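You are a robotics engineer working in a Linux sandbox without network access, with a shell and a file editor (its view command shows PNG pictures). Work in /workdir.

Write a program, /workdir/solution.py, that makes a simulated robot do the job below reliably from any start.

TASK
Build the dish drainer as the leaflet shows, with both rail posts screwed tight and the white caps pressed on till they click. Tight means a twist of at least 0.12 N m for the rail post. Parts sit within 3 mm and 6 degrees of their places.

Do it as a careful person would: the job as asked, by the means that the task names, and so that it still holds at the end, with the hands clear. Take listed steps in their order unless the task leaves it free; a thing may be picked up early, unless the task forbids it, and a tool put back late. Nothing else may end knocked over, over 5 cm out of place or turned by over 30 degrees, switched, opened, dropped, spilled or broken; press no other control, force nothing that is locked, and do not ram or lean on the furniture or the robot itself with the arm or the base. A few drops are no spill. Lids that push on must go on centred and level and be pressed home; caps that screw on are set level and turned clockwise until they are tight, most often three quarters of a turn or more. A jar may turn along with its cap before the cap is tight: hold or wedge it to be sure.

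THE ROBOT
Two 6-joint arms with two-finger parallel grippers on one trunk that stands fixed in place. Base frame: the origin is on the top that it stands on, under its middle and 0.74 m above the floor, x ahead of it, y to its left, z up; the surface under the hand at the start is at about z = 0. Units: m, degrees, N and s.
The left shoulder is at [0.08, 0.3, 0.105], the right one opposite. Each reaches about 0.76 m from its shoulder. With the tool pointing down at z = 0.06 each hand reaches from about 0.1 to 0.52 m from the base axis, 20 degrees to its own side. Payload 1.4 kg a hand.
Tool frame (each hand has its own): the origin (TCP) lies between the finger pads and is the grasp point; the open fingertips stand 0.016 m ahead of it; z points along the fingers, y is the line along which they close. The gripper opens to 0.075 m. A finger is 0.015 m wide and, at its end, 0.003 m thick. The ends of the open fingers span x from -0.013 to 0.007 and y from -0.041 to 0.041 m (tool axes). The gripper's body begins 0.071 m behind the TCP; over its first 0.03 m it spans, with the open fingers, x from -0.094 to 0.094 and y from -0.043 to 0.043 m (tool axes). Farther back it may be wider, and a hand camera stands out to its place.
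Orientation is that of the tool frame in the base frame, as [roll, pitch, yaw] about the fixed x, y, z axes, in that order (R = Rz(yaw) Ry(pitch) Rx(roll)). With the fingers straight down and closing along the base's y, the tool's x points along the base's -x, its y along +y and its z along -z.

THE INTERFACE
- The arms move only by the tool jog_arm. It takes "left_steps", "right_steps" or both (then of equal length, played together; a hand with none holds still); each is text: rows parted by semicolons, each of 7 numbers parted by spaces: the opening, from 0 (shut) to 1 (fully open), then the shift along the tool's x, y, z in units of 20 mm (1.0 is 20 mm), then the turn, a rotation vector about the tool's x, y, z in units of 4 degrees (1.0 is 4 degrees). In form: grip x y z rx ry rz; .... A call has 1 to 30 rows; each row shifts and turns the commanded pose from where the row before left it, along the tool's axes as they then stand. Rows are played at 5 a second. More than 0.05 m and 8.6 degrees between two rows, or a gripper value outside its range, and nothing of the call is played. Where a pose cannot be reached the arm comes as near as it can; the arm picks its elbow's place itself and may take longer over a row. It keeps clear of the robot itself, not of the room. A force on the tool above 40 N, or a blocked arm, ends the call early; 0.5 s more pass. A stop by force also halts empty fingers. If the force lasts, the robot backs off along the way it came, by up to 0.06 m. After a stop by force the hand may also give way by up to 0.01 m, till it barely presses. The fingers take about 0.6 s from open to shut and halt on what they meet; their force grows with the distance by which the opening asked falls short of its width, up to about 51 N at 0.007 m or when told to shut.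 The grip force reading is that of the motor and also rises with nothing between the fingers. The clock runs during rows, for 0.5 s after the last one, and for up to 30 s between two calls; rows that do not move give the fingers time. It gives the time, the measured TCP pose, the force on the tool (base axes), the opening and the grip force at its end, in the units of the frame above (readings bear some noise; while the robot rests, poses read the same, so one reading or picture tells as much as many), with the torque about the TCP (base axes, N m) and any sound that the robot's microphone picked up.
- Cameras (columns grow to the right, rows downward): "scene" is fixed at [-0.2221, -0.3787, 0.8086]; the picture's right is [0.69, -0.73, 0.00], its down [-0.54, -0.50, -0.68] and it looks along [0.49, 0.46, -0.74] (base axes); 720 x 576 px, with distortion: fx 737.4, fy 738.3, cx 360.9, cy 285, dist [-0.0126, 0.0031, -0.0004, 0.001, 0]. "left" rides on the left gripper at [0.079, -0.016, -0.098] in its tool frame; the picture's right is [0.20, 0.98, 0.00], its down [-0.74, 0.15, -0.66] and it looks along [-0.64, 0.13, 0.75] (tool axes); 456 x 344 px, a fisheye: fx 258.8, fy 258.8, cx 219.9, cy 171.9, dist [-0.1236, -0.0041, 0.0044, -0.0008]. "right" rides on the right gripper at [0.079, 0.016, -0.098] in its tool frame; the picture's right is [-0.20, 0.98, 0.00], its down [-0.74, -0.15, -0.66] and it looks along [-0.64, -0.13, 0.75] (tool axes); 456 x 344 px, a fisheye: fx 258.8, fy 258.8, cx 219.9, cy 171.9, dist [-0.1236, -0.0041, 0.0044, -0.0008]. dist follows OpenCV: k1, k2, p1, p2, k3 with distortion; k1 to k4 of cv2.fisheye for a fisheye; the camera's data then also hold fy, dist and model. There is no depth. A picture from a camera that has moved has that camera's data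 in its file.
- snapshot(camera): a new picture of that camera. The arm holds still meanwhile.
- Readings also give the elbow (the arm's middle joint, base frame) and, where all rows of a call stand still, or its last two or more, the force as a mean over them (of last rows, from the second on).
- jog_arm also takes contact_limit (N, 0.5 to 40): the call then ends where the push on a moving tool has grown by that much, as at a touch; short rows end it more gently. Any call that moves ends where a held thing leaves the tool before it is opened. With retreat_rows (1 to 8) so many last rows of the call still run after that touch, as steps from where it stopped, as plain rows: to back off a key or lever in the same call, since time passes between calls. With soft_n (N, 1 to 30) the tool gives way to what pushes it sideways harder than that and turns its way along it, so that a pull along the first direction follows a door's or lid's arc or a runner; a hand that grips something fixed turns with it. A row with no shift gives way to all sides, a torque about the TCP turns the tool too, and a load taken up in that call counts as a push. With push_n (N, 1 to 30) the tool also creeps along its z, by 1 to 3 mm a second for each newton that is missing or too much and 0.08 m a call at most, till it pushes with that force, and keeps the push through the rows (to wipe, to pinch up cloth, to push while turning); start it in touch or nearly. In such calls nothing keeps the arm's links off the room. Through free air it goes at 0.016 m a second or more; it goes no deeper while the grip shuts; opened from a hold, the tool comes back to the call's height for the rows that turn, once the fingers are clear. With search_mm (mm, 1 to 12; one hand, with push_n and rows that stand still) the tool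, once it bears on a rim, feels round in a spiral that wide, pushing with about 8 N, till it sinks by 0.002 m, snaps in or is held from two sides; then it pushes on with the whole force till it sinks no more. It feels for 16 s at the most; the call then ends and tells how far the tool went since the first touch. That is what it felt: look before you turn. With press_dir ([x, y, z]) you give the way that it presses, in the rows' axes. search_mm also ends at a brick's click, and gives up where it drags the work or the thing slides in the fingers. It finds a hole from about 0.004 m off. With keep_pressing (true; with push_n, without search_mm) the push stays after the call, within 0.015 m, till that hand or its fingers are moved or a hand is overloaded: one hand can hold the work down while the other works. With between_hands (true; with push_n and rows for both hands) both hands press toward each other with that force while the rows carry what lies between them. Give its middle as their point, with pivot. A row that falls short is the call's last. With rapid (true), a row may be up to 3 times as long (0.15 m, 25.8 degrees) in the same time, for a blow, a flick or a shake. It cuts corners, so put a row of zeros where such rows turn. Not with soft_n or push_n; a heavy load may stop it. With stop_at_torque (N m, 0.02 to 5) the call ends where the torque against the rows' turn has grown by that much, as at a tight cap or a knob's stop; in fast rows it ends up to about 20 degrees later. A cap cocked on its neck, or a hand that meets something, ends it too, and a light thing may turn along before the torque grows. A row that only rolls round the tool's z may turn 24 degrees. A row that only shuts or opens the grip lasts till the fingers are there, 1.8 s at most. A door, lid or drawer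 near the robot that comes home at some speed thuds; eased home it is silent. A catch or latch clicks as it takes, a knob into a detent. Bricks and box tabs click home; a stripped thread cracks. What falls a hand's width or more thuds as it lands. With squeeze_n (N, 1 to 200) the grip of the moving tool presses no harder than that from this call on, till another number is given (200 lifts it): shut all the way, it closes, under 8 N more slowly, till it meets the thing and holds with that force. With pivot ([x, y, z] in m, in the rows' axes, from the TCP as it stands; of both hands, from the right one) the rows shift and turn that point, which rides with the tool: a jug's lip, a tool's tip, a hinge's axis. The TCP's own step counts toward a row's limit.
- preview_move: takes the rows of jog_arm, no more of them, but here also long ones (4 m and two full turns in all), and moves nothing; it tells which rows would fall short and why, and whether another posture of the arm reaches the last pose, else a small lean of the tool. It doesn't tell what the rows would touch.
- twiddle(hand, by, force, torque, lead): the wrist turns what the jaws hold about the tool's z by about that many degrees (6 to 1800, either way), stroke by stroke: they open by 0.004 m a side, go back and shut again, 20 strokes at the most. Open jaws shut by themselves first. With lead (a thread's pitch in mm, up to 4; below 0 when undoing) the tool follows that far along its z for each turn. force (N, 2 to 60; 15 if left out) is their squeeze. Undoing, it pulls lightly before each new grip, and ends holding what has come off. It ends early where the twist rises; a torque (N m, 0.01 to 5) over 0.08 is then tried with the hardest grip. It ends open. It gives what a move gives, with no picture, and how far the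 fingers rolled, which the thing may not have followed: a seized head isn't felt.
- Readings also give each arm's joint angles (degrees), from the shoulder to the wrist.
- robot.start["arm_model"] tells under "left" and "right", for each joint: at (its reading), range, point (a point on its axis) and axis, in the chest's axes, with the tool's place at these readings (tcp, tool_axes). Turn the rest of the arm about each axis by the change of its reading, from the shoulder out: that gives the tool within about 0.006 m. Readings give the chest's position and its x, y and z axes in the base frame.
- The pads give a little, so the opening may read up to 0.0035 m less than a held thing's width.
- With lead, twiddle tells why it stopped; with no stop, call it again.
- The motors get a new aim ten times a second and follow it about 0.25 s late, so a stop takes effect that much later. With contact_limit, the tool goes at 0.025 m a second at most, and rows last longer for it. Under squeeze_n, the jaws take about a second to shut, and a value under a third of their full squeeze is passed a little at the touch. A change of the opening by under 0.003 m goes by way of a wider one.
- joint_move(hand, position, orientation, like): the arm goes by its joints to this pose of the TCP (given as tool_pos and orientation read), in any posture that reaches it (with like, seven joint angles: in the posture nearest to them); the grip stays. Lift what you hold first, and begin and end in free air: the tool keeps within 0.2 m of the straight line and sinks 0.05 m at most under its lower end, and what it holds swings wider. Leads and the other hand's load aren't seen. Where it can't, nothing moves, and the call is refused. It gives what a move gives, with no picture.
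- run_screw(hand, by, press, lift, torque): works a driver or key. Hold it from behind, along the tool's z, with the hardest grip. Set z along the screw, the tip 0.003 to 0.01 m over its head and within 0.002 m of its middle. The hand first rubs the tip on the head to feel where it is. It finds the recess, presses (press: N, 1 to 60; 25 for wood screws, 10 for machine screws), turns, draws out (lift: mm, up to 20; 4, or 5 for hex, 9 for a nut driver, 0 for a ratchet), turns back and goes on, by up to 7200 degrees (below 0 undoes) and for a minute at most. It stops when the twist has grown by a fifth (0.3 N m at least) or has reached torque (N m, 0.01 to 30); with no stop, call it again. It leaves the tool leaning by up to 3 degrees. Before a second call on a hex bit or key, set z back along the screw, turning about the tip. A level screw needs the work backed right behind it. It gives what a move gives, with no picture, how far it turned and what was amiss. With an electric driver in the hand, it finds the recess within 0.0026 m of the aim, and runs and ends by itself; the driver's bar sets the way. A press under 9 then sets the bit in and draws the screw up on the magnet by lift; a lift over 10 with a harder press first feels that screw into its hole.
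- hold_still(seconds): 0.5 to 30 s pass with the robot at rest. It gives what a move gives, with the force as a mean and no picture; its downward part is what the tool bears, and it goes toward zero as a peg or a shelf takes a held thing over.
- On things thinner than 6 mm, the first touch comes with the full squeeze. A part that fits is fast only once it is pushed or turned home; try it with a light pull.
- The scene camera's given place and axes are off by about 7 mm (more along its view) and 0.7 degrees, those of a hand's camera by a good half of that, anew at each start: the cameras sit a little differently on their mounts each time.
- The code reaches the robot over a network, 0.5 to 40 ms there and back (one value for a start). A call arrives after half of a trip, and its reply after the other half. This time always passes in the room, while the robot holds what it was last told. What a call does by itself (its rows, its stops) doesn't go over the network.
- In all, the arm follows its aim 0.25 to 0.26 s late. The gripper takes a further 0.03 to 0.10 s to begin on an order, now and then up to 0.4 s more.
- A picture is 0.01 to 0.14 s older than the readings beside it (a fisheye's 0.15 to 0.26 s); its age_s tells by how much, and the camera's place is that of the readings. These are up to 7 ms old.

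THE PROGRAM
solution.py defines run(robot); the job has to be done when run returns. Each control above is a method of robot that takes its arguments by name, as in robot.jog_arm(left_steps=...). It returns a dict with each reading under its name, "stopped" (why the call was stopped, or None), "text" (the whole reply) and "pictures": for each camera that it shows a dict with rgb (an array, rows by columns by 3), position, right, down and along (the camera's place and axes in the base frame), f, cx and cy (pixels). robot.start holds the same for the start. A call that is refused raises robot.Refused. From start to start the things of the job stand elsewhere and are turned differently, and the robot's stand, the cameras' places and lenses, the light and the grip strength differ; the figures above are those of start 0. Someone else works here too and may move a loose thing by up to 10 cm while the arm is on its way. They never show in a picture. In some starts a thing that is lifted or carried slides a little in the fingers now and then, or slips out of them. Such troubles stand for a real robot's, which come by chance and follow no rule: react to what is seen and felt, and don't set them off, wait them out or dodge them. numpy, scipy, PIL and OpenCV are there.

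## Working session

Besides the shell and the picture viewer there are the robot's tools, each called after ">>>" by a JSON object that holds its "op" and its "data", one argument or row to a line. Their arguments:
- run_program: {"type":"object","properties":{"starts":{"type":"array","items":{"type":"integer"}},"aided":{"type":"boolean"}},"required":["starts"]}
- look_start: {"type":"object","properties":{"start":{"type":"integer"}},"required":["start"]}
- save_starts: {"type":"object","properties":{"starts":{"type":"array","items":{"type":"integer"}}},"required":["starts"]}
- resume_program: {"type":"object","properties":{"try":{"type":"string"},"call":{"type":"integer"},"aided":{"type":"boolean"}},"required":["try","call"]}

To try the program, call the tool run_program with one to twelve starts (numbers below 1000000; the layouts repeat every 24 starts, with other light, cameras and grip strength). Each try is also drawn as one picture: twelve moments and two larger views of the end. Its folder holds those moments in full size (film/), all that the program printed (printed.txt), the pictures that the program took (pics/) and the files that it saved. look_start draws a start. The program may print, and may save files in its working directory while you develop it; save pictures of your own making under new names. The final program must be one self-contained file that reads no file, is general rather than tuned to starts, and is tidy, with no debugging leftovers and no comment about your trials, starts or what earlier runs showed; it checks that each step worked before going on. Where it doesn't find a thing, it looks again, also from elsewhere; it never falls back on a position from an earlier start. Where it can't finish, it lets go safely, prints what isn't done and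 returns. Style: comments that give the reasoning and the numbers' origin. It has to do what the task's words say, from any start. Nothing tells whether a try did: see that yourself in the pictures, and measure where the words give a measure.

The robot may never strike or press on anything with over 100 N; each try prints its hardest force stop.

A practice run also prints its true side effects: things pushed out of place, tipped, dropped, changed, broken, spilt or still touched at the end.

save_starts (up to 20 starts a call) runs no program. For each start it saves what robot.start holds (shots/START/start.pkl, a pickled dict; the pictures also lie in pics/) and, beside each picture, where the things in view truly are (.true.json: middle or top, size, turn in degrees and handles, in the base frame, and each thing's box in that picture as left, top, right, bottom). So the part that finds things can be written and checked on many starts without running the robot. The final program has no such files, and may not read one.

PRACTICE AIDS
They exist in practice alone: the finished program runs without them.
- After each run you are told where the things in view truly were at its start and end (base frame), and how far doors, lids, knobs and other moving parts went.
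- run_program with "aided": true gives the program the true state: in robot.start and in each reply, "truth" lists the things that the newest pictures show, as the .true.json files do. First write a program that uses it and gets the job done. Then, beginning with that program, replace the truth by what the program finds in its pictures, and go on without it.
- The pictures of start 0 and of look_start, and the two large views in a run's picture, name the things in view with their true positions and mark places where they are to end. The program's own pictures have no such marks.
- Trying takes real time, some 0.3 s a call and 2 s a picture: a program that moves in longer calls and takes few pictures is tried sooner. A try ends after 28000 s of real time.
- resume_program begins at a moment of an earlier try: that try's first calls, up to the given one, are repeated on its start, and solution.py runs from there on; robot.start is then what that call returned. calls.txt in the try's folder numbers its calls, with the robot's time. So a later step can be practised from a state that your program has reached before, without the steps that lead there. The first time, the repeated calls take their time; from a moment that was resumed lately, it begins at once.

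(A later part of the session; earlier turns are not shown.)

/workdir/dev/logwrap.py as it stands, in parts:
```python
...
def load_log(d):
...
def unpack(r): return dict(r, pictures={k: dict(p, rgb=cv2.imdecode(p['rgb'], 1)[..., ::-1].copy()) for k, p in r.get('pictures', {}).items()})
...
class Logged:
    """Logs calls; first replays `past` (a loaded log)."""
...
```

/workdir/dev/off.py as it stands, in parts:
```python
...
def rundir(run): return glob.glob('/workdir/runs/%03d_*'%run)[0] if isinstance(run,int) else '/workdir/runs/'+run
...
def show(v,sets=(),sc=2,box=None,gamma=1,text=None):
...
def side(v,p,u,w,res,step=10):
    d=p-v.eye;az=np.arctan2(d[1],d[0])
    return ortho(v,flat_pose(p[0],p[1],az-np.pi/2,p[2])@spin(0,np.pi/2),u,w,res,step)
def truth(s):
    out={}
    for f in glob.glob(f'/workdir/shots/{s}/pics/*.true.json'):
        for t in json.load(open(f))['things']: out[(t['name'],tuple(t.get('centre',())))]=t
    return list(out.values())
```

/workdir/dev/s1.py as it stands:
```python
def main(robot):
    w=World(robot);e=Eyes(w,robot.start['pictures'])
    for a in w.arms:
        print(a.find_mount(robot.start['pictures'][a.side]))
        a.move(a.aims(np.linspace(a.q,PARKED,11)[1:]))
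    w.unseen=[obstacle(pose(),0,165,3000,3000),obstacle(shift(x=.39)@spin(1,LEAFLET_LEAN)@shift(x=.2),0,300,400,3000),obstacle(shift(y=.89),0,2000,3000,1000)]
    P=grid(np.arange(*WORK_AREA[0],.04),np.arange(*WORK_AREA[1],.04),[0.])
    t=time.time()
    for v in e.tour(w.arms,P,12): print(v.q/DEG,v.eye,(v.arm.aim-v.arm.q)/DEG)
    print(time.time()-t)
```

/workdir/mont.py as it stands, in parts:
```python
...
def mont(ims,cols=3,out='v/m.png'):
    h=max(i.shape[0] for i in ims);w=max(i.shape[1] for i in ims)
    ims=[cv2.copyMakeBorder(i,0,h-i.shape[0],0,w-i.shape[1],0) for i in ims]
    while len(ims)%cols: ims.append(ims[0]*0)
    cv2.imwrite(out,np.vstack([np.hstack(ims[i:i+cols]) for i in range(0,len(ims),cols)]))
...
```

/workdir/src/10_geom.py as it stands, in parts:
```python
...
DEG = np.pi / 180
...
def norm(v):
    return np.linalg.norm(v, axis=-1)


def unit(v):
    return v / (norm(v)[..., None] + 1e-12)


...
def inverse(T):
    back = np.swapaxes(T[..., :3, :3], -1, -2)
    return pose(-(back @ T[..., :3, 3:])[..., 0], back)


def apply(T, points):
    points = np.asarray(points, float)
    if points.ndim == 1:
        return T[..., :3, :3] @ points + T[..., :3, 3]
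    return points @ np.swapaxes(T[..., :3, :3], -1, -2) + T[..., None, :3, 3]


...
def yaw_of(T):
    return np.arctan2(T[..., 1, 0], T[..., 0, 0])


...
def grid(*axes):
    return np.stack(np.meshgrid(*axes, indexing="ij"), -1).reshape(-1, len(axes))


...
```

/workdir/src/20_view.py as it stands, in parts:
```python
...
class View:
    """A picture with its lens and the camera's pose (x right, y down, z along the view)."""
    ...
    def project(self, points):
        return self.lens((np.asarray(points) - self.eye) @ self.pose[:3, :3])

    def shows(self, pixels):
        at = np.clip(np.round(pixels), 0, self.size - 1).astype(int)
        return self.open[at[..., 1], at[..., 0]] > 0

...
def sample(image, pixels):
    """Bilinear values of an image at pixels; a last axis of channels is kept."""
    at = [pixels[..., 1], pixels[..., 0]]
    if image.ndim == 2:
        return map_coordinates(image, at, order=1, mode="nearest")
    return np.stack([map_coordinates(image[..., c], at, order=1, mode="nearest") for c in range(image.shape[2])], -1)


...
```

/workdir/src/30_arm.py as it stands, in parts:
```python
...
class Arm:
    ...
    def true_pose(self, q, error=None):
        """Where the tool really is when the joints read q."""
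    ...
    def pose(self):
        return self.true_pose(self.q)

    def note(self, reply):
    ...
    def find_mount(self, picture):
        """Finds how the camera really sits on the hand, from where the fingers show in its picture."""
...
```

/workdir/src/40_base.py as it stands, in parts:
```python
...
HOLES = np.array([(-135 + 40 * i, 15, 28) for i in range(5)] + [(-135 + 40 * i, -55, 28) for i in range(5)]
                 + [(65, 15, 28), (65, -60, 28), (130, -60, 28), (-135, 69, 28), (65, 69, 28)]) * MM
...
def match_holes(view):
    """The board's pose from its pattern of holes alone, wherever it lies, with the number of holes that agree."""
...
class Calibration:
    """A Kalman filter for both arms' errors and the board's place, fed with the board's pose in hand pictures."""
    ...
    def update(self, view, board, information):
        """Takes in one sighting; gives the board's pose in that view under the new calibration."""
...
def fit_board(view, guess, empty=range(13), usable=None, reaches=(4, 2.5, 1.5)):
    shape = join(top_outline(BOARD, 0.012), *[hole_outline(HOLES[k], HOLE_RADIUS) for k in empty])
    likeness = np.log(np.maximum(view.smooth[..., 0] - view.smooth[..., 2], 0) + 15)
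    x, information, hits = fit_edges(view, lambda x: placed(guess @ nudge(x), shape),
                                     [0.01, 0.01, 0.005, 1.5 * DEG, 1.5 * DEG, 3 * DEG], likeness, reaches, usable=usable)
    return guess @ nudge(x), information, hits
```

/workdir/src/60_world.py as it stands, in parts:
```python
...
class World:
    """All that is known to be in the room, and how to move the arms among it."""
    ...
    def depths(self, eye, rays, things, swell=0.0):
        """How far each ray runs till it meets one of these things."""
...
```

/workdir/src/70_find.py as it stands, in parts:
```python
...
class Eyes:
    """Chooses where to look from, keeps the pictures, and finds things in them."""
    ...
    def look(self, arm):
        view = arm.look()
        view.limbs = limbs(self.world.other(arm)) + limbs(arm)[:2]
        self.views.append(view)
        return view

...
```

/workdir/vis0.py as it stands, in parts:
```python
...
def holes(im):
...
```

>>> {"op": "run_program", "data": {
  "starts": [1,2,6,9,13,17,19,20],
  "aided": true
}}

```text
start 1: the program ran to its end; ended at 54 s after 30 calls; force stops 0; side effects: none; picture: runs/016_start1/film.png
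truly, at the start (base frame, m): drainer base middle [0.372, 0.199, 0.014], turned -85.0 degrees; plate peg middle [0.248, 0.473, 0.054], turned -89.0 degrees; plate peg middle [0.293, 0.474, 0.054], turned -89.0 degrees; plate peg middle [0.338, 0.475, 0.054], turned -89.0 degrees; plate peg middle [0.383, 0.476, 0.054], turned -89.0 degrees; plate peg middle [0.428, 0.477, 0.054], turned -89.0 degrees; plate peg middle [0.249, 0.419, 0.054], turned -89.0 degrees; plate peg middle [0.294, 0.42, 0.054], turned -89.0 degrees; plate peg middle [0.339, 0.421, 0.054], turned -89.0 degrees; plate peg middle [0.384, 0.422, 0.054], turned -89.0 degrees; plate peg middle [0.429, 0.423, 0.054], turned -89.0 degrees; glass peg middle [0.325, -0.023, 0.074], turned -88.0 degrees; glass peg middle [0.375, -0.021, 0.074], turned -88.0 degrees; glass peg middle [0.424, -0.019, 0.074], turned -88.0 degrees; cloth rail middle [0.202, 0.26, 0.008], turned -77.0 degrees; cutlery cup middle [0.206, -0.058, 0.05], turned -136.0 degrees
truly, at the end (base frame, m): drainer base middle [0.372, 0.199, 0.014], turned -85.0 degrees; plate peg middle [0.248, 0.473, 0.054], turned -89.0 degrees; plate peg middle [0.293, 0.474, 0.054], turned -89.0 degrees; plate peg middle [0.338, 0.475, 0.054], turned -89.0 degrees; plate peg middle [0.383, 0.476, 0.054], turned -89.0 degrees; plate peg middle [0.428, 0.477, 0.054], turned -89.0 degrees; plate peg middle [0.249, 0.419, 0.054], turned -89.0 degrees; plate peg middle [0.294, 0.42, 0.054], turned -89.0 degrees; plate peg middle [0.339, 0.421, 0.054], turned -89.0 degrees; plate peg middle [0.384, 0.422, 0.054], turned -89.0 degrees; plate peg middle [0.429, 0.423, 0.054], turned -89.0 degrees; glass peg middle [0.325, -0.023, 0.074], turned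 -88.0 degrees; glass peg middle [0.375, -0.021, 0.074], turned -88.0 degrees; glass peg middle [0.424, -0.019, 0.074], turned -88.0 degrees; cloth rail middle [0.202, 0.26, 0.008], turned -77.0 degrees; cutlery cup middle [0.206, -0.058, 0.05], turned -136.0 degrees

start 2: the program ran to its end; ended at 52 s after 30 calls; force stops 0; side effects: none; picture: runs/016_start2/film.png
truly, at the start (base frame, m): drainer base middle [0.363, 0.114, 0.014], turned -92.0 degrees; plate peg middle [0.248, 0.403, 0.054], turned -99.0 degrees; plate peg middle [0.293, 0.396, 0.054], turned -99.0 degrees; plate peg middle [0.337, 0.389, 0.054], turned -99.0 degrees; plate peg middle [0.382, 0.382, 0.054], turned -99.0 degrees; plate peg middle [0.426, 0.375, 0.054], turned -99.0 degrees; plate peg middle [0.24, 0.35, 0.054], turned -99.0 degrees; plate peg middle [0.284, 0.343, 0.054], turned -99.0 degrees; plate peg middle [0.329, 0.336, 0.054], turned -99.0 degrees; plate peg middle [0.373, 0.328, 0.054], turned -99.0 degrees; plate peg middle [0.413, 0.317, 0.054], turned -98.0 degrees; glass peg middle [0.265, -0.13, 0.074], turned -92.0 degrees; glass peg middle [0.315, -0.132, 0.074], turned -92.0 degrees; glass peg middle [0.365, -0.133, 0.074], turned -92.0 degrees; cloth rail middle [0.225, 0.046, 0.008], turned -96.0 degrees; cutlery cup middle [0.16, -0.125, 0.05], turned -3.0 degrees
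truly, at the end (base frame, m): drainer base middle [0.363, 0.114, 0.014], turned -92.0 degrees; plate peg middle [0.248, 0.403, 0.054], turned -99.0 degrees; plate peg middle [0.293, 0.396, 0.054], turned -99.0 degrees; plate peg middle [0.337, 0.389, 0.054], turned -99.0 degrees; plate peg middle [0.382, 0.382, 0.054], turned -99.0 degrees; plate peg middle [0.426, 0.375, 0.054], turned -99.0 degrees; plate peg middle [0.24, 0.35, 0.054], turned -99.0 degrees; plate peg middle [0.284, 0.343, 0.054], turned -99.0 degrees; plate peg middle [0.329, 0.336, 0.054], turned -99.0 degrees; plate peg middle [0.373, 0.328, 0.054], turned -99.0 degrees; plate peg middle [0.413, 0.317, 0.054], turned -98.0 degrees; glass peg middle [0.265, -0.13, 0.074], turned -92.0 degrees; glass peg middle [0.315, -0.132, 0.074], turned -92.0 degrees; glass peg middle [0.365, -0.133, 0.074], turned -92.0 degrees; cloth rail middle [0.225, 0.046, 0.008], turned -96.0 degrees; cutlery cup middle [0.16, -0.125, 0.05], turned -3.0 degrees

start 6: the program ran to its end; ended at 54 s after 30 calls; force stops 0; side effects: none; picture: runs/016_start6/film.png
truly, at the start (base frame, m): drainer base middle [0.333, 0.087, 0.014], turned -90.0 degrees; plate peg middle [0.28, 0.403, 0.054], turned -91.0 degrees; plate peg middle [0.325, 0.401, 0.054], turned -91.0 degrees; plate peg middle [0.37, 0.4, 0.054], turned -91.0 degrees; plate peg middle [0.415, 0.399, 0.054], turned -91.0 degrees; plate peg middle [0.279, 0.349, 0.054], turned -91.0 degrees; plate peg middle [0.324, 0.348, 0.054], turned -91.0 degrees; plate peg middle [0.369, 0.346, 0.054], turned -91.0 degrees; plate peg middle [0.414, 0.345, 0.054], turned -91.0 degrees; plate peg middle [0.459, 0.344, 0.054],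 turned -91.0 degrees; glass peg middle [0.289, -0.116, 0.074], turned -90.0 degrees; glass peg middle [0.339, -0.116, 0.074], turned -90.0 degrees; glass peg middle [0.389, -0.116, 0.074], turned -90.0 degrees; cloth rail middle [0.083, 0.189, 0.008], turned 170.0 degrees; cutlery cup middle [0.185, -0.22, 0.05], turned -166.0 degrees; peg cap middle [0.451, -0.153, 0.011], turned -173.0 degrees
truly, at the end (base frame, m): drainer base middle [0.333, 0.087, 0.014], turned -90.0 degrees; plate peg middle [0.28, 0.403, 0.054], turned -91.0 degrees; plate peg middle [0.325, 0.401, 0.054], turned -91.0 degrees; plate peg middle [0.37, 0.4, 0.054], turned -91.0 degrees; plate peg middle [0.415, 0.399, 0.054], turned -91.0 degrees; plate peg middle [0.46, 0.398, 0.054], turned -91.0 degrees; plate peg middle [0.279, 0.349, 0.054], turned -91.0 degrees; plate peg middle [0.324, 0.348, 0.054], turned -91.0 degrees; plate peg middle [0.369, 0.346, 0.054], turned -91.0 degrees; plate peg middle [0.414, 0.345, 0.054], turned -91.0 degrees; plate peg middle [0.459, 0.344, 0.054], turned -91.0 degrees; glass peg middle [0.289, -0.116, 0.074], turned -90.0 degrees; glass peg middle [0.339, -0.116, 0.074], turned -90.0 degrees; glass peg middle [0.389, -0.116, 0.074], turned -90.0 degrees; cloth rail middle [0.083, 0.189, 0.008], turned 170.0 degrees; cutlery cup middle [0.185, -0.22, 0.05], turned -166.0 degrees

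start 9: the program ran to its end; ended at 53 s after 29 calls; force stops 0; side effects: none; picture: runs/016_start9/film.png
truly, at the start (base frame, m): drainer base middle [0.368, 0.114, 0.014], turned -93.0 degrees; plate peg middle [0.235, 0.414, 0.054], turned -99.0 degrees; plate peg middle [0.279, 0.407, 0.054], turned -99.0 degrees; plate peg middle [0.324, 0.4, 0.054], turned -99.0 degrees; plate peg middle [0.368, 0.394, 0.054], turned -99.0 degrees; plate peg middle [0.413, 0.387, 0.054], turned -99.0 degrees; plate peg middle [0.226, 0.36, 0.054], turned -99.0 degrees; plate peg middle [0.271, 0.354, 0.054], turned -99.0 degrees; plate peg middle [0.315, 0.347, 0.054], turned -99.0 degrees; plate peg middle [0.36, 0.34, 0.054], turned -99.0 degrees; plate peg middle [0.4, 0.338, 0.054], turned -99.0 degrees; glass peg middle [0.336, -0.109, 0.074], turned -92.0 degrees; glass peg middle [0.386, -0.111, 0.074], turned -92.0 degrees; glass peg middle [0.436, -0.113, 0.074], turned -92.0 degrees; cloth rail middle [0.164, 0.099, 0.008], turned -86.0 degrees; cutlery cup middle [0.54, -0.183, 0.05], turned 109.0 degrees
truly, at the end (base frame, m): drainer base middle [0.368, 0.114, 0.014], turned -93.0 degrees; plate peg middle [0.235, 0.414, 0.054], turned -99.0 degrees; plate peg middle [0.279, 0.407, 0.054], turned -99.0 degrees; plate peg middle [0.324, 0.4, 0.054], turned -99.0 degrees; plate peg middle [0.368, 0.394, 0.054], turned -99.0 degrees; plate peg middle [0.413, 0.387, 0.054], turned -99.0 degrees; plate peg middle [0.226, 0.36, 0.054], turned -99.0 degrees; plate peg middle [0.271, 0.354, 0.054], turned -99.0 degrees; plate peg middle [0.315, 0.347, 0.054], turned -99.0 degrees; plate peg middle [0.36, 0.34, 0.054], turned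 -99.0 degrees; plate peg middle [0.4, 0.338, 0.054], turned -99.0 degrees; glass peg middle [0.336, -0.109, 0.074], turned -92.0 degrees; glass peg middle [0.386, -0.111, 0.074], turned -92.0 degrees; glass peg middle [0.436, -0.113, 0.074], turned -92.0 degrees; cloth rail middle [0.164, 0.099, 0.008], turned -86.0 degrees; cutlery cup middle [0.54, -0.183, 0.05], turned 109.0 degrees

start 13: the program ran to its end; ended at 54 s after 30 calls; force stops 0; side effects: none; picture: runs/016_start13/film.png
truly, at the start (base frame, m): drainer base middle [0.317, 0.069, 0.014], turned 90.0 degrees; plate peg middle [0.208, 0.341, 0.054], turned -90.0 degrees; plate peg middle [0.253, 0.341, 0.054], turned -90.0 degrees; plate peg middle [0.298, 0.341, 0.054], turned -90.0 degrees; plate peg middle [0.343, 0.342, 0.054], turned -90.0 degrees; plate peg middle [0.388, 0.342, 0.054], turned -90.0 degrees; plate peg middle [0.208, 0.287, 0.054], turned -90.0 degrees; plate peg middle [0.253, 0.287, 0.054], turned -90.0 degrees; plate peg middle [0.298, 0.287, 0.054], turned -90.0 degrees; plate peg middle [0.343, 0.288, 0.054], turned -90.0 degrees; plate peg middle [0.388, 0.288, 0.054], turned -90.0 degrees; glass peg middle [0.278, -0.169, 0.074], turned -96.0 degrees; glass peg middle [0.327, -0.174, 0.074], turned -96.0 degrees; glass peg middle [0.377, -0.179, 0.074], turned -96.0 degrees; cloth rail middle [0.076, 0.153, 0.008], turned 159.0 degrees; cutlery cup middle [0.146, -0.014, 0.05], turned 62.0 degrees
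truly, at the end (base frame, m): drainer base middle [0.317, 0.069, 0.014], turned 90.0 degrees; plate peg middle [0.208, 0.341, 0.054], turned -90.0 degrees; plate peg middle [0.253, 0.341, 0.054], turned -90.0 degrees; plate peg middle [0.298, 0.341, 0.054], turned -90.0 degrees; plate peg middle [0.343, 0.342, 0.054], turned -90.0 degrees; plate peg middle [0.388, 0.342, 0.054], turned -90.0 degrees; plate peg middle [0.208, 0.287, 0.054], turned -90.0 degrees; plate peg middle [0.253, 0.287, 0.054], turned -90.0 degrees; plate peg middle [0.298, 0.287, 0.054], turned -90.0 degrees; plate peg middle [0.343, 0.288, 0.054], turned -90.0 degrees; plate peg middle [0.388, 0.288, 0.054], turned -90.0 degrees; glass peg middle [0.278, -0.169, 0.074], turned -96.0 degrees; glass peg middle [0.327, -0.174, 0.074], turned -96.0 degrees; glass peg middle [0.377, -0.179, 0.074], turned -96.0 degrees; cloth rail middle [0.076, 0.153, 0.008], turned 159.0 degrees; cutlery cup middle [0.146, -0.014, 0.05], turned 62.0 degrees

start 17: the program ran to its end; ended at 55 s after 30 calls; force stops 0; side effects: none; picture: runs/016_start17/film.png
truly, at the start (base frame, m): drainer base middle [0.355, 0.082, 0.014], turned -87.0 degrees; plate peg middle [0.194, 0.354, 0.054], turned -93.0 degrees; plate peg middle [0.239, 0.351, 0.054], turned -93.0 degrees; plate peg middle [0.284, 0.349, 0.054], turned -93.0 degrees; plate peg middle [0.329, 0.347, 0.054], turned -93.0 degrees; plate peg middle [0.373, 0.345, 0.054], turned -93.0 degrees; plate peg middle [0.191, 0.3, 0.054], turned -93.0 degrees; plate peg middle [0.236, 0.298, 0.054], turned -93.0 degrees; plate peg middle [0.281, 0.295, 0.054], turned -93.0 degrees; plate peg middle [0.326, 0.293, 0.054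], turned -93.0 degrees; plate peg middle [0.371, 0.291, 0.054], turned -93.0 degrees; glass peg middle [0.372, -0.164, 0.074], turned -81.0 degrees; glass peg middle [0.421, -0.157, 0.074], turned -81.0 degrees; glass peg middle [0.47, -0.149, 0.074], turned -81.0 degrees; cloth rail middle [0.176, 0.433, 0.008], turned -6.0 degrees; cutlery cup middle [0.058, -0.109, 0.05], turned 159.0 degrees
truly, at the end (base frame, m): drainer base middle [0.355, 0.082, 0.014], turned -87.0 degrees; plate peg middle [0.194, 0.354, 0.054], turned -93.0 degrees; plate peg middle [0.239, 0.351, 0.054], turned -93.0 degrees; plate peg middle [0.284, 0.349, 0.054], turned -93.0 degrees; plate peg middle [0.329, 0.347, 0.054], turned -93.0 degrees; plate peg middle [0.373, 0.345, 0.054], turned -93.0 degrees; plate peg middle [0.191, 0.3, 0.054], turned -93.0 degrees; plate peg middle [0.236, 0.298, 0.054], turned -93.0 degrees; plate peg middle [0.281, 0.295, 0.054], turned -93.0 degrees; plate peg middle [0.326, 0.293, 0.054], turned -93.0 degrees; plate peg middle [0.371, 0.291, 0.054], turned -93.0 degrees; glass peg middle [0.372, -0.164, 0.074], turned -81.0 degrees; glass peg middle [0.421, -0.157, 0.074], turned -81.0 degrees; glass peg middle [0.47, -0.149, 0.074], turned -81.0 degrees; cloth rail middle [0.176, 0.433, 0.008], turned -6.0 degrees; cutlery cup middle [0.058, -0.109, 0.05], turned 159.0 degrees

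start 19: the program ran to its end; ended at 56 s after 30 calls; force stops 0; side effects: none; picture: runs/016_start19/film.png
truly, at the start (base frame, m): drainer base middle [0.344, 0.115, 0.014], turned -85.0 degrees; plate peg middle [0.241, 0.374, 0.054], turned -81.0 degrees; plate peg middle [0.286, 0.381, 0.054], turned -81.0 degrees; plate peg middle [0.33, 0.388, 0.054], turned -81.0 degrees; plate peg middle [0.375, 0.395, 0.054], turned -81.0 degrees; plate peg middle [0.419, 0.401, 0.054], turned -81.0 degrees; plate peg middle [0.25, 0.321, 0.054], turned -81.0 degrees; plate peg middle [0.294, 0.327, 0.054], turned -81.0 degrees; plate peg middle [0.339, 0.334, 0.054], turned -81.0 degrees; plate peg middle [0.383, 0.341, 0.054], turned -81.0 degrees; plate peg middle [0.427, 0.348, 0.054], turned -81.0 degrees; glass peg middle [0.428, -0.133, 0.074], turned -127.0 degrees; glass peg middle [0.468, -0.162, 0.074], turned -127.0 degrees; cloth rail middle [0.207, 0.085, 0.008], turned -88.0 degrees; cutlery cup middle [0.193, -0.142, 0.05], turned -136.0 degrees; peg cap middle [0.242, -0.226, 0.011], turned 32.0 degrees
truly, at the end (base frame, m): drainer base middle [0.344, 0.115, 0.014], turned -85.0 degrees; plate peg middle [0.241, 0.374, 0.054], turned -81.0 degrees; plate peg middle [0.286, 0.381, 0.054], turned -81.0 degrees; plate peg middle [0.33, 0.388, 0.054], turned -81.0 degrees; plate peg middle [0.375, 0.395, 0.054], turned -81.0 degrees; plate peg middle [0.419, 0.401, 0.054], turned -81.0 degrees; plate peg middle [0.25, 0.321, 0.054], turned -81.0 degrees; plate peg middle [0.294, 0.327, 0.054], turned -81.0 degrees; plate peg middle [0.339, 0.334, 0.054], turned -81.0 degrees; plate peg middle [0.383, 0.341, 0.054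], turned -81.0 degrees; plate peg middle [0.427, 0.348, 0.054], turned -81.0 degrees; glass peg middle [0.428, -0.133, 0.074], turned -127.0 degrees; glass peg middle [0.468, -0.162, 0.074], turned -127.0 degrees; glass peg middle [0.508, -0.192, 0.074], turned -127.0 degrees; cloth rail middle [0.207, 0.085, 0.008], turned -88.0 degrees; cutlery cup middle [0.193, -0.142, 0.05], turned -136.0 degrees

start 20: the program ran to its end; ended at 55 s after 30 calls; force stops 0; side effects: none; picture: runs/016_start20/film.png
truly, at the start (base frame, m): drainer base middle [0.302, 0.064, 0.014], turned -97.0 degrees; plate peg middle [0.267, 0.387, 0.054], turned -100.0 degrees; plate peg middle [0.311, 0.379, 0.054], turned -100.0 degrees; plate peg middle [0.355, 0.371, 0.054], turned -100.0 degrees; plate peg middle [0.4, 0.362, 0.054], turned -100.0 degrees; plate peg middle [0.444, 0.354, 0.054], turned -100.0 degrees; plate peg middle [0.257, 0.334, 0.054], turned -100.0 degrees; plate peg middle [0.301, 0.326, 0.054], turned -100.0 degrees; plate peg middle [0.346, 0.317, 0.054], turned -100.0 degrees; plate peg middle [0.39, 0.309, 0.054], turned -100.0 degrees; plate peg middle [0.434, 0.301, 0.054], turned -100.0 degrees; glass peg middle [-0.13, -0.231, 0.006], turned 104.0 degrees; glass peg middle [0.13, -0.148, 0.006], turned -87.0 degrees; glass peg middle [0.236, -0.127, 0.006], turned 60.0 degrees; cloth rail middle [0.158, 0.083, 0.008], turned -88.0 degrees; cutlery cup middle [0.049, -0.112, 0.05], turned -7.0 degrees
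truly, at the end (base frame, m): drainer base middle [0.302, 0.064, 0.014], turned -97.0 degrees; plate peg middle [0.267, 0.387, 0.054], turned -100.0 degrees; plate peg middle [0.311, 0.379, 0.054], turned -100.0 degrees; plate peg middle [0.355, 0.371, 0.054], turned -100.0 degrees; plate peg middle [0.4, 0.362, 0.054], turned -100.0 degrees; plate peg middle [0.444, 0.354, 0.054], turned -100.0 degrees; plate peg middle [0.257, 0.334, 0.054], turned -100.0 degrees; plate peg middle [0.301, 0.326, 0.054], turned -100.0 degrees; plate peg middle [0.346, 0.317, 0.054], turned -100.0 degrees; plate peg middle [0.39, 0.309, 0.054], turned -100.0 degrees; plate peg middle [0.434, 0.301, 0.054], turned -100.0 degrees; glass peg middle [-0.13, -0.231, 0.006], turned 104.0 degrees; glass peg middle [0.13, -0.148, 0.006], turned -87.0 degrees; glass peg middle [0.236, -0.127, 0.006], turned 60.0 degrees; cloth rail middle [0.158, 0.083, 0.008], turned -88.0 degrees; cutlery cup middle [0.049, -0.112, 0.05], turned -7.0 degrees
```

```bash
cd /workdir; ls runs | tail -9; tail -qn1 runs/01[6-9]*/out.txt runs/02*/out.txt; ls -l --time-style=full-iso runs/01[6-9]*/out.txt runs/02*/out.txt | cut -c30-
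```

```text
015_start0
016_start1
016_start13
016_start17
016_start19
016_start2
016_start20
016_start6
016_start9
real 60 cpu 2
real 61 cpu 2
real 61 cpu 2
real 62 cpu 2
real 60 cpu 2
real 64 cpu 2
real 59 cpu 2
real 62 cpu 2
 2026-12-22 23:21:47.665556224 +0000 runs/016_start1/out.txt
 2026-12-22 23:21:52.105556411 +0000 runs/016_start13/out.txt
 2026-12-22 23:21:48.849556274 +0000 runs/016_start17/out.txt
 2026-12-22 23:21:28.593555419 +0000 runs/016_start19/out.txt
 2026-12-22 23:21:26.505555331 +0000 runs/016_start2/out.txt
 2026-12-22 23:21:31.425555539 +0000 runs/016_start20/out.txt
 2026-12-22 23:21:45.273556123 +0000 runs/016_start6/out.txt
 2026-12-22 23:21:29.369555452 +0000 runs/016_start9/out.txttail: cannot open 'runs/02*/out.txt' for reading: No such file or directory
ls: cannot access 'runs/02*/out.txt': No such file or directory
```

```bash
cd /workdir
cat >> dev/off.py <<'E'
def snaps(run,sel=None,sc=1,cols=4,gamma=1):
    ims=[]
    for i,(n,kw,r) in enumerate(load_log(rundir(run))):
        if n=='snapshot' and (sel is None or i in sel):
            ims.append(show(View(list(unpack(r)['pictures'].values())[0]),sc=sc,text=f"{i} {kw['camera']}",gamma=gamma))
    mont(ims,cols)
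E
python3 -c "
exec(open('/workdir/dev/off.py').read())
snaps('016_start6')"
```

```text
(no output)
```

View /workdir/v/m.png

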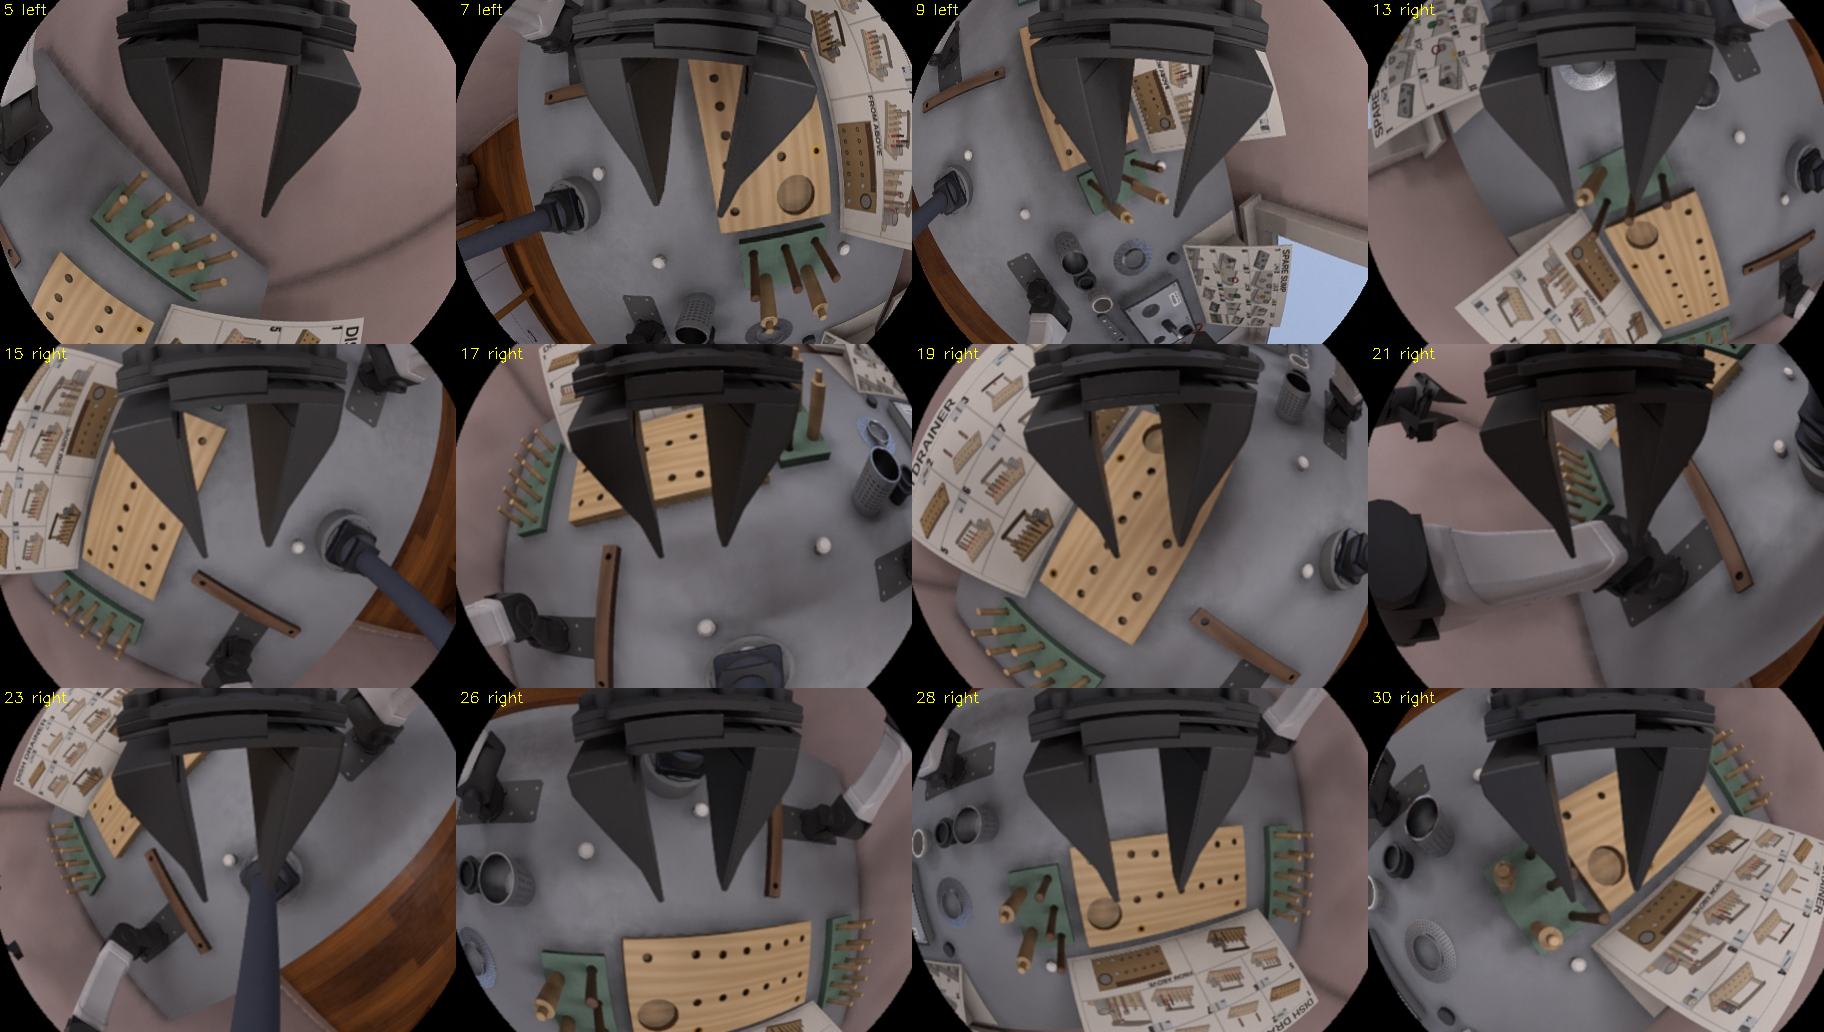

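```bash
cd /workdir && cat > dev/sv.py <<'E'
def survey_views(run):
    log=load_log(rundir(run));robot=Logged(None,log);w=World(robot);e=Eyes(w,robot.start['pictures'])
    for a in w.arms: a.find_mount(robot.start['pictures'][a.side])
    for i,(n,kw,r) in enumerate(log):
        if i==0: continue
        if n=='snapshot': e.look(w.arms[kw['camera']=='right']).call=i
        else:
            getattr(robot,n)(**kw)
            for a in w.arms: a.note(r)
    return w,e
S8=[1,2,6,9,13,17,19,20]
E
cat > /tmp/a.py <<'E'
exec(open('/workdir/dev/off.py').read());exec(open('/workdir/dev/sv.py').read())
ims=[]
for s in S8:
    w,e=survey_views(f'016_start{s}');t=time.time()
    M=[(v,)+match_holes(v) for v in e.views];M=[m for m in M if m[2]>=7]
    print(s,time.time()-t,[(v.arm.side[0],int(n),int(T[0,3]*1000),int(T[1,3]*1000),int(yaw_of(T)/DEG)) for v,T,n in M])
    M.sort(key=lambda m:-m[2]);cal=Calibration(w.arms,M[0][1]);o=[]
    for v,T,n in M:
        old=v.pose;v.pose=v.arm.true_pose(v.q)@v.arm.mount;T=v.pose@inverse(old)@T
        T,info,h=fit_board(v,T);cal.update(v,T,info);o.append(round(float(cal.surprise)))
    print('  ',o,cal.state[-3:]*[1000,1000,1/DEG],[(t['centre'],t['yaw']) for t in truth(s) if 'base' in t['name']])
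    for v in e.views: v.pose=v.arm.true_pose(v.q)@v.arm.mount
    xs=np.arange(.68,-.16,-.0025);ys=np.arange(.66,-.5,-.0025);P=grid(xs,ys,[0.]);st=[]
    for v in e.views:
        px=v.project(P);c=sample(v.rgb,px);c[~v.shows(px)]=np.nan;c[w.depths(v.eye,unit(P-v.eye),v.limbs+w.things[2:3])<9]=np.nan;st.append(c)
    im=np.nan_to_num(np.nanmedian(st,0)).reshape(len(xs),len(ys),3)[...,::-1].astype(np.uint8).copy();cv2.putText(im,str(s),(3,18),0,0.7,(0,255,255),2);ims.append(im)
mont(ims,4)
E
python3 /tmp/a.py 2>&1 | grep -v -i "warn\|nanmed"
```

```text
--- live from here
1 0.4606194496154785 [('l', 10, 382, 205, -86), ('r', 11, 373, 211, -86), ('r', 14, 360, 201, -85), ('r', 12, 361, 199, -86), ('r', 14, 363, 196, -86), ('r', 14, 368, 200, -86), ('r', 9, 373, 208, -86)]
   [1, 1, 13, 2, 4, 2, 2] [373.58 191.81 -86.01] [([0.372, 0.199, 0.014], -85.0)]
--- live from here
2 0.4622917175292969 [('l', 8, 377, 114, -91), ('l', 8, 375, 110, -92), ('r', 12, 361, 108, -93), ('r', 10, 365, 118, -95), ('r', 14, 371, 126, -94), ('r', 13, 376, 135, -94), ('r', 8, 386, 126, -94)]
   [2, 3, 14, 5, 1, 1, 0] [354.36 114.39 -92.08] [([0.363, 0.114, 0.014], -92.0)]
--- live from here
6 0.36834716796875 [('r', 14, 336, 82, -89), ('r', 11, 336, 104, -88), ('r', 7, 327, 108, -87), ('r', 11, 336, 101, -88), ('r', 14, 328, 103, -87), ('r', 11, 334, 92, -89)]
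   [1, 3, 7, 10, 7, 4] [324.36  90.3  -90.38] [([0.333, 0.087, 0.014], -90.0)]
--- live from here
9 0.4754641056060791 [('l', 7, 363, 122, -95), ('l', 13, 379, 104, -97), ('l', 7, 377, 78, -96), ('r', 13, 366, 122, -93), ('r', 10, 368, 125, -94), ('r', 7, 361, 127, -93), ('r', 12, 367, 131, -93), ('r', 7, 375, 128, -94)]
   [1, 1, 2, 5, 4, 4, 3, 1] [361.43 112.83 -93.46] [([0.368, 0.114, 0.014], -93.0)]
--- live from here
13 0.4684460163116455 [('r', 15, 327, 62, 89), ('r', 8, 324, 87, 90), ('r', 9, 321, 89, 90), ('r', 15, 305, 93, 90), ('r', 10, 311, 88, 89)]
   [0, 4, 18, 3, 13] [303.28  71.54  89.4 ] [([0.317, 0.069, 0.014], 90.0)]
--- live from here
17 0.39420390129089355 [('l', 7, 336, 102, -86), ('r', 15, 359, 81, -86), ('r', 11, 357, 95, -85), ('r', 10, 356, 94, -85), ('r', 9, 348, 95, -86), ('r', 7, 354, 102, -85), ('r', 13, 351, 89, -86)]
   [0, 0, 6, 3, 2, 1, 3] [347.59  85.28 -86.91] [([0.355, 0.082, 0.014], -87.0)]
--- live from here
19 0.4784071445465088 [('l', 8, 346, 132, -85), ('l', 14, 363, 110, -88), ('l', 8, 366, 79, -87), ('r', 10, 324, 109, -87), ('r', 11, 331, 107, -89), ('r', 14, 347, 107, -88), ('r', 12, 350, 121, -88), ('r', 7, 361, 121, -89)]
   [2, 4, 5, 10, 5, 4, 4, 2] [340.81 110.2  -84.85] [([0.344, 0.115, 0.014], -85.0)]
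--- live from here
20 0.44870924949645996 [('l', 7, 299, 60, -99), ('l', 14, 298, 75, -100), ('l', 9, 308, 67, -100), ('r', 10, 299, 79, -94), ('r', 7, 292, 78, -93), ('r', 12, 302, 70, -94), ('r', 15, 296, 66, -94), ('r', 8, 298, 52, -95)]
   [0, 3, 3, 2, 1, 6, 1, 5] [305.07  62.6  -98.11] [([0.302, 0.064, 0.014], -97.0)]
```

View /workdir/v/m.png

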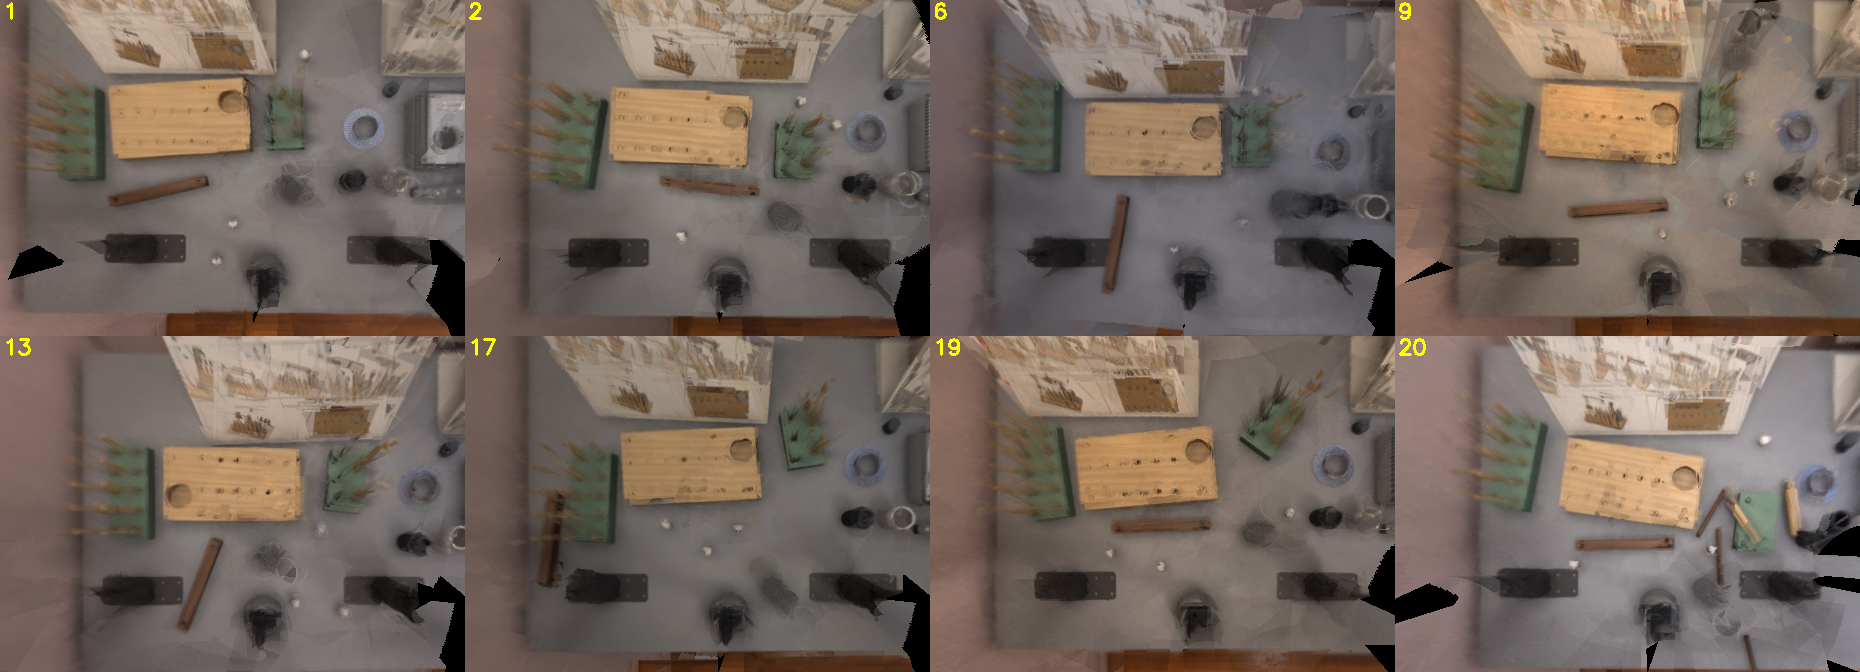

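```bash
cd /workdir && python3 - <<'E'
p='/workdir/src/70_find.py';s=open(p).read()
s+='''
    def calibrate(self, views):
        """Learns the arms' errors and the base's place from those pictures that show its pattern of holes."""
        sightings = [(view, *match_holes(view)) for view in views]
        sightings = sorted([(view, inverse(view.pose) @ T, T, count) for view, T, count in sightings if count >= 7],
                           key=lambda sighting: -sighting[3])

        def agreeing(place):
            return [s for s in sightings if norm(apply(s[2], HOLES) - apply(place, HOLES)).max() < 0.08]

        if not sightings:
            return False
        sightings = max((agreeing(s[2]) for s in sightings), key=len)
        if self.calibration is None:
            self.calibration = Calibration(self.world.arms, sightings[0][2])
        for view, relative, _, _ in sightings:
            self.calibration.update(view, *fit_board(view, view.pose @ relative)[:2])
        for view in self.views:
            view.pose = view.arm.true_pose(view.q) @ view.arm.mount
        return True
'''
open(p,'w').write(s)
E
cat > /tmp/a.py <<'E'
exec(open('/workdir/dev/off.py').read());exec(open('/workdir/dev/sv.py').read())
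ims=[]
for s in S8:
    w,e=survey_views(f'016_start{s}');e.calibrate(e.views)
    P=grid(np.arange(0,.25,.01),np.arange(-.2,.2,.01),[0.]);G={}
    for a in w.arms:
        C=np.concatenate([sample(v.smooth,v.project(P))[v.shows(v.project(P))] for v in e.views if v.arm is a]);G[a]=np.median(C,0)
    print(s,*G.values())
    if s in(2,9,17,20):
      for v in (e.views[{2:10,9:11,17:4,20:10}[s]],):
        L=np.log((v.smooth+4)/(G[v.arm]+4));f=[L.mean(2)*150+110,(L[...,0]-L[...,2])*200+40,(L[...,1]-L[...,0])*300+128]
        ims+=[show(v,sc=1,text=s)]+[cv2.applyColorMap(np.clip(x,0,255).astype(np.uint8),cv2.COLORMAP_TURBO)[::-1,::-1] for x in f]
mont(ims,4)
E
python3 /tmp/a.py 2>&1 | grep -v "live"
```

```text
1 [108.89 102.66  98.69] [125.34 117.18 113.66]
2 [105.67 100.03  95.98] [122.44 115.97 112.71]
6 [109.04 106.34 110.63] [108.98 106.02 111.06]
9 [127.82 120.05 111.64] [140.21 122.76 108.56]
13 [113.49 104.85 100.5 ] [113.53 106.2  101.86]
17 [105.81  99.09  92.38] [107.18 102.56 100.37]
19 [109.26  99.99  92.43] [124.54 112.39 104.54]
20 [139.41 131.52 130.44] [127.29 120.3  118.72]
```

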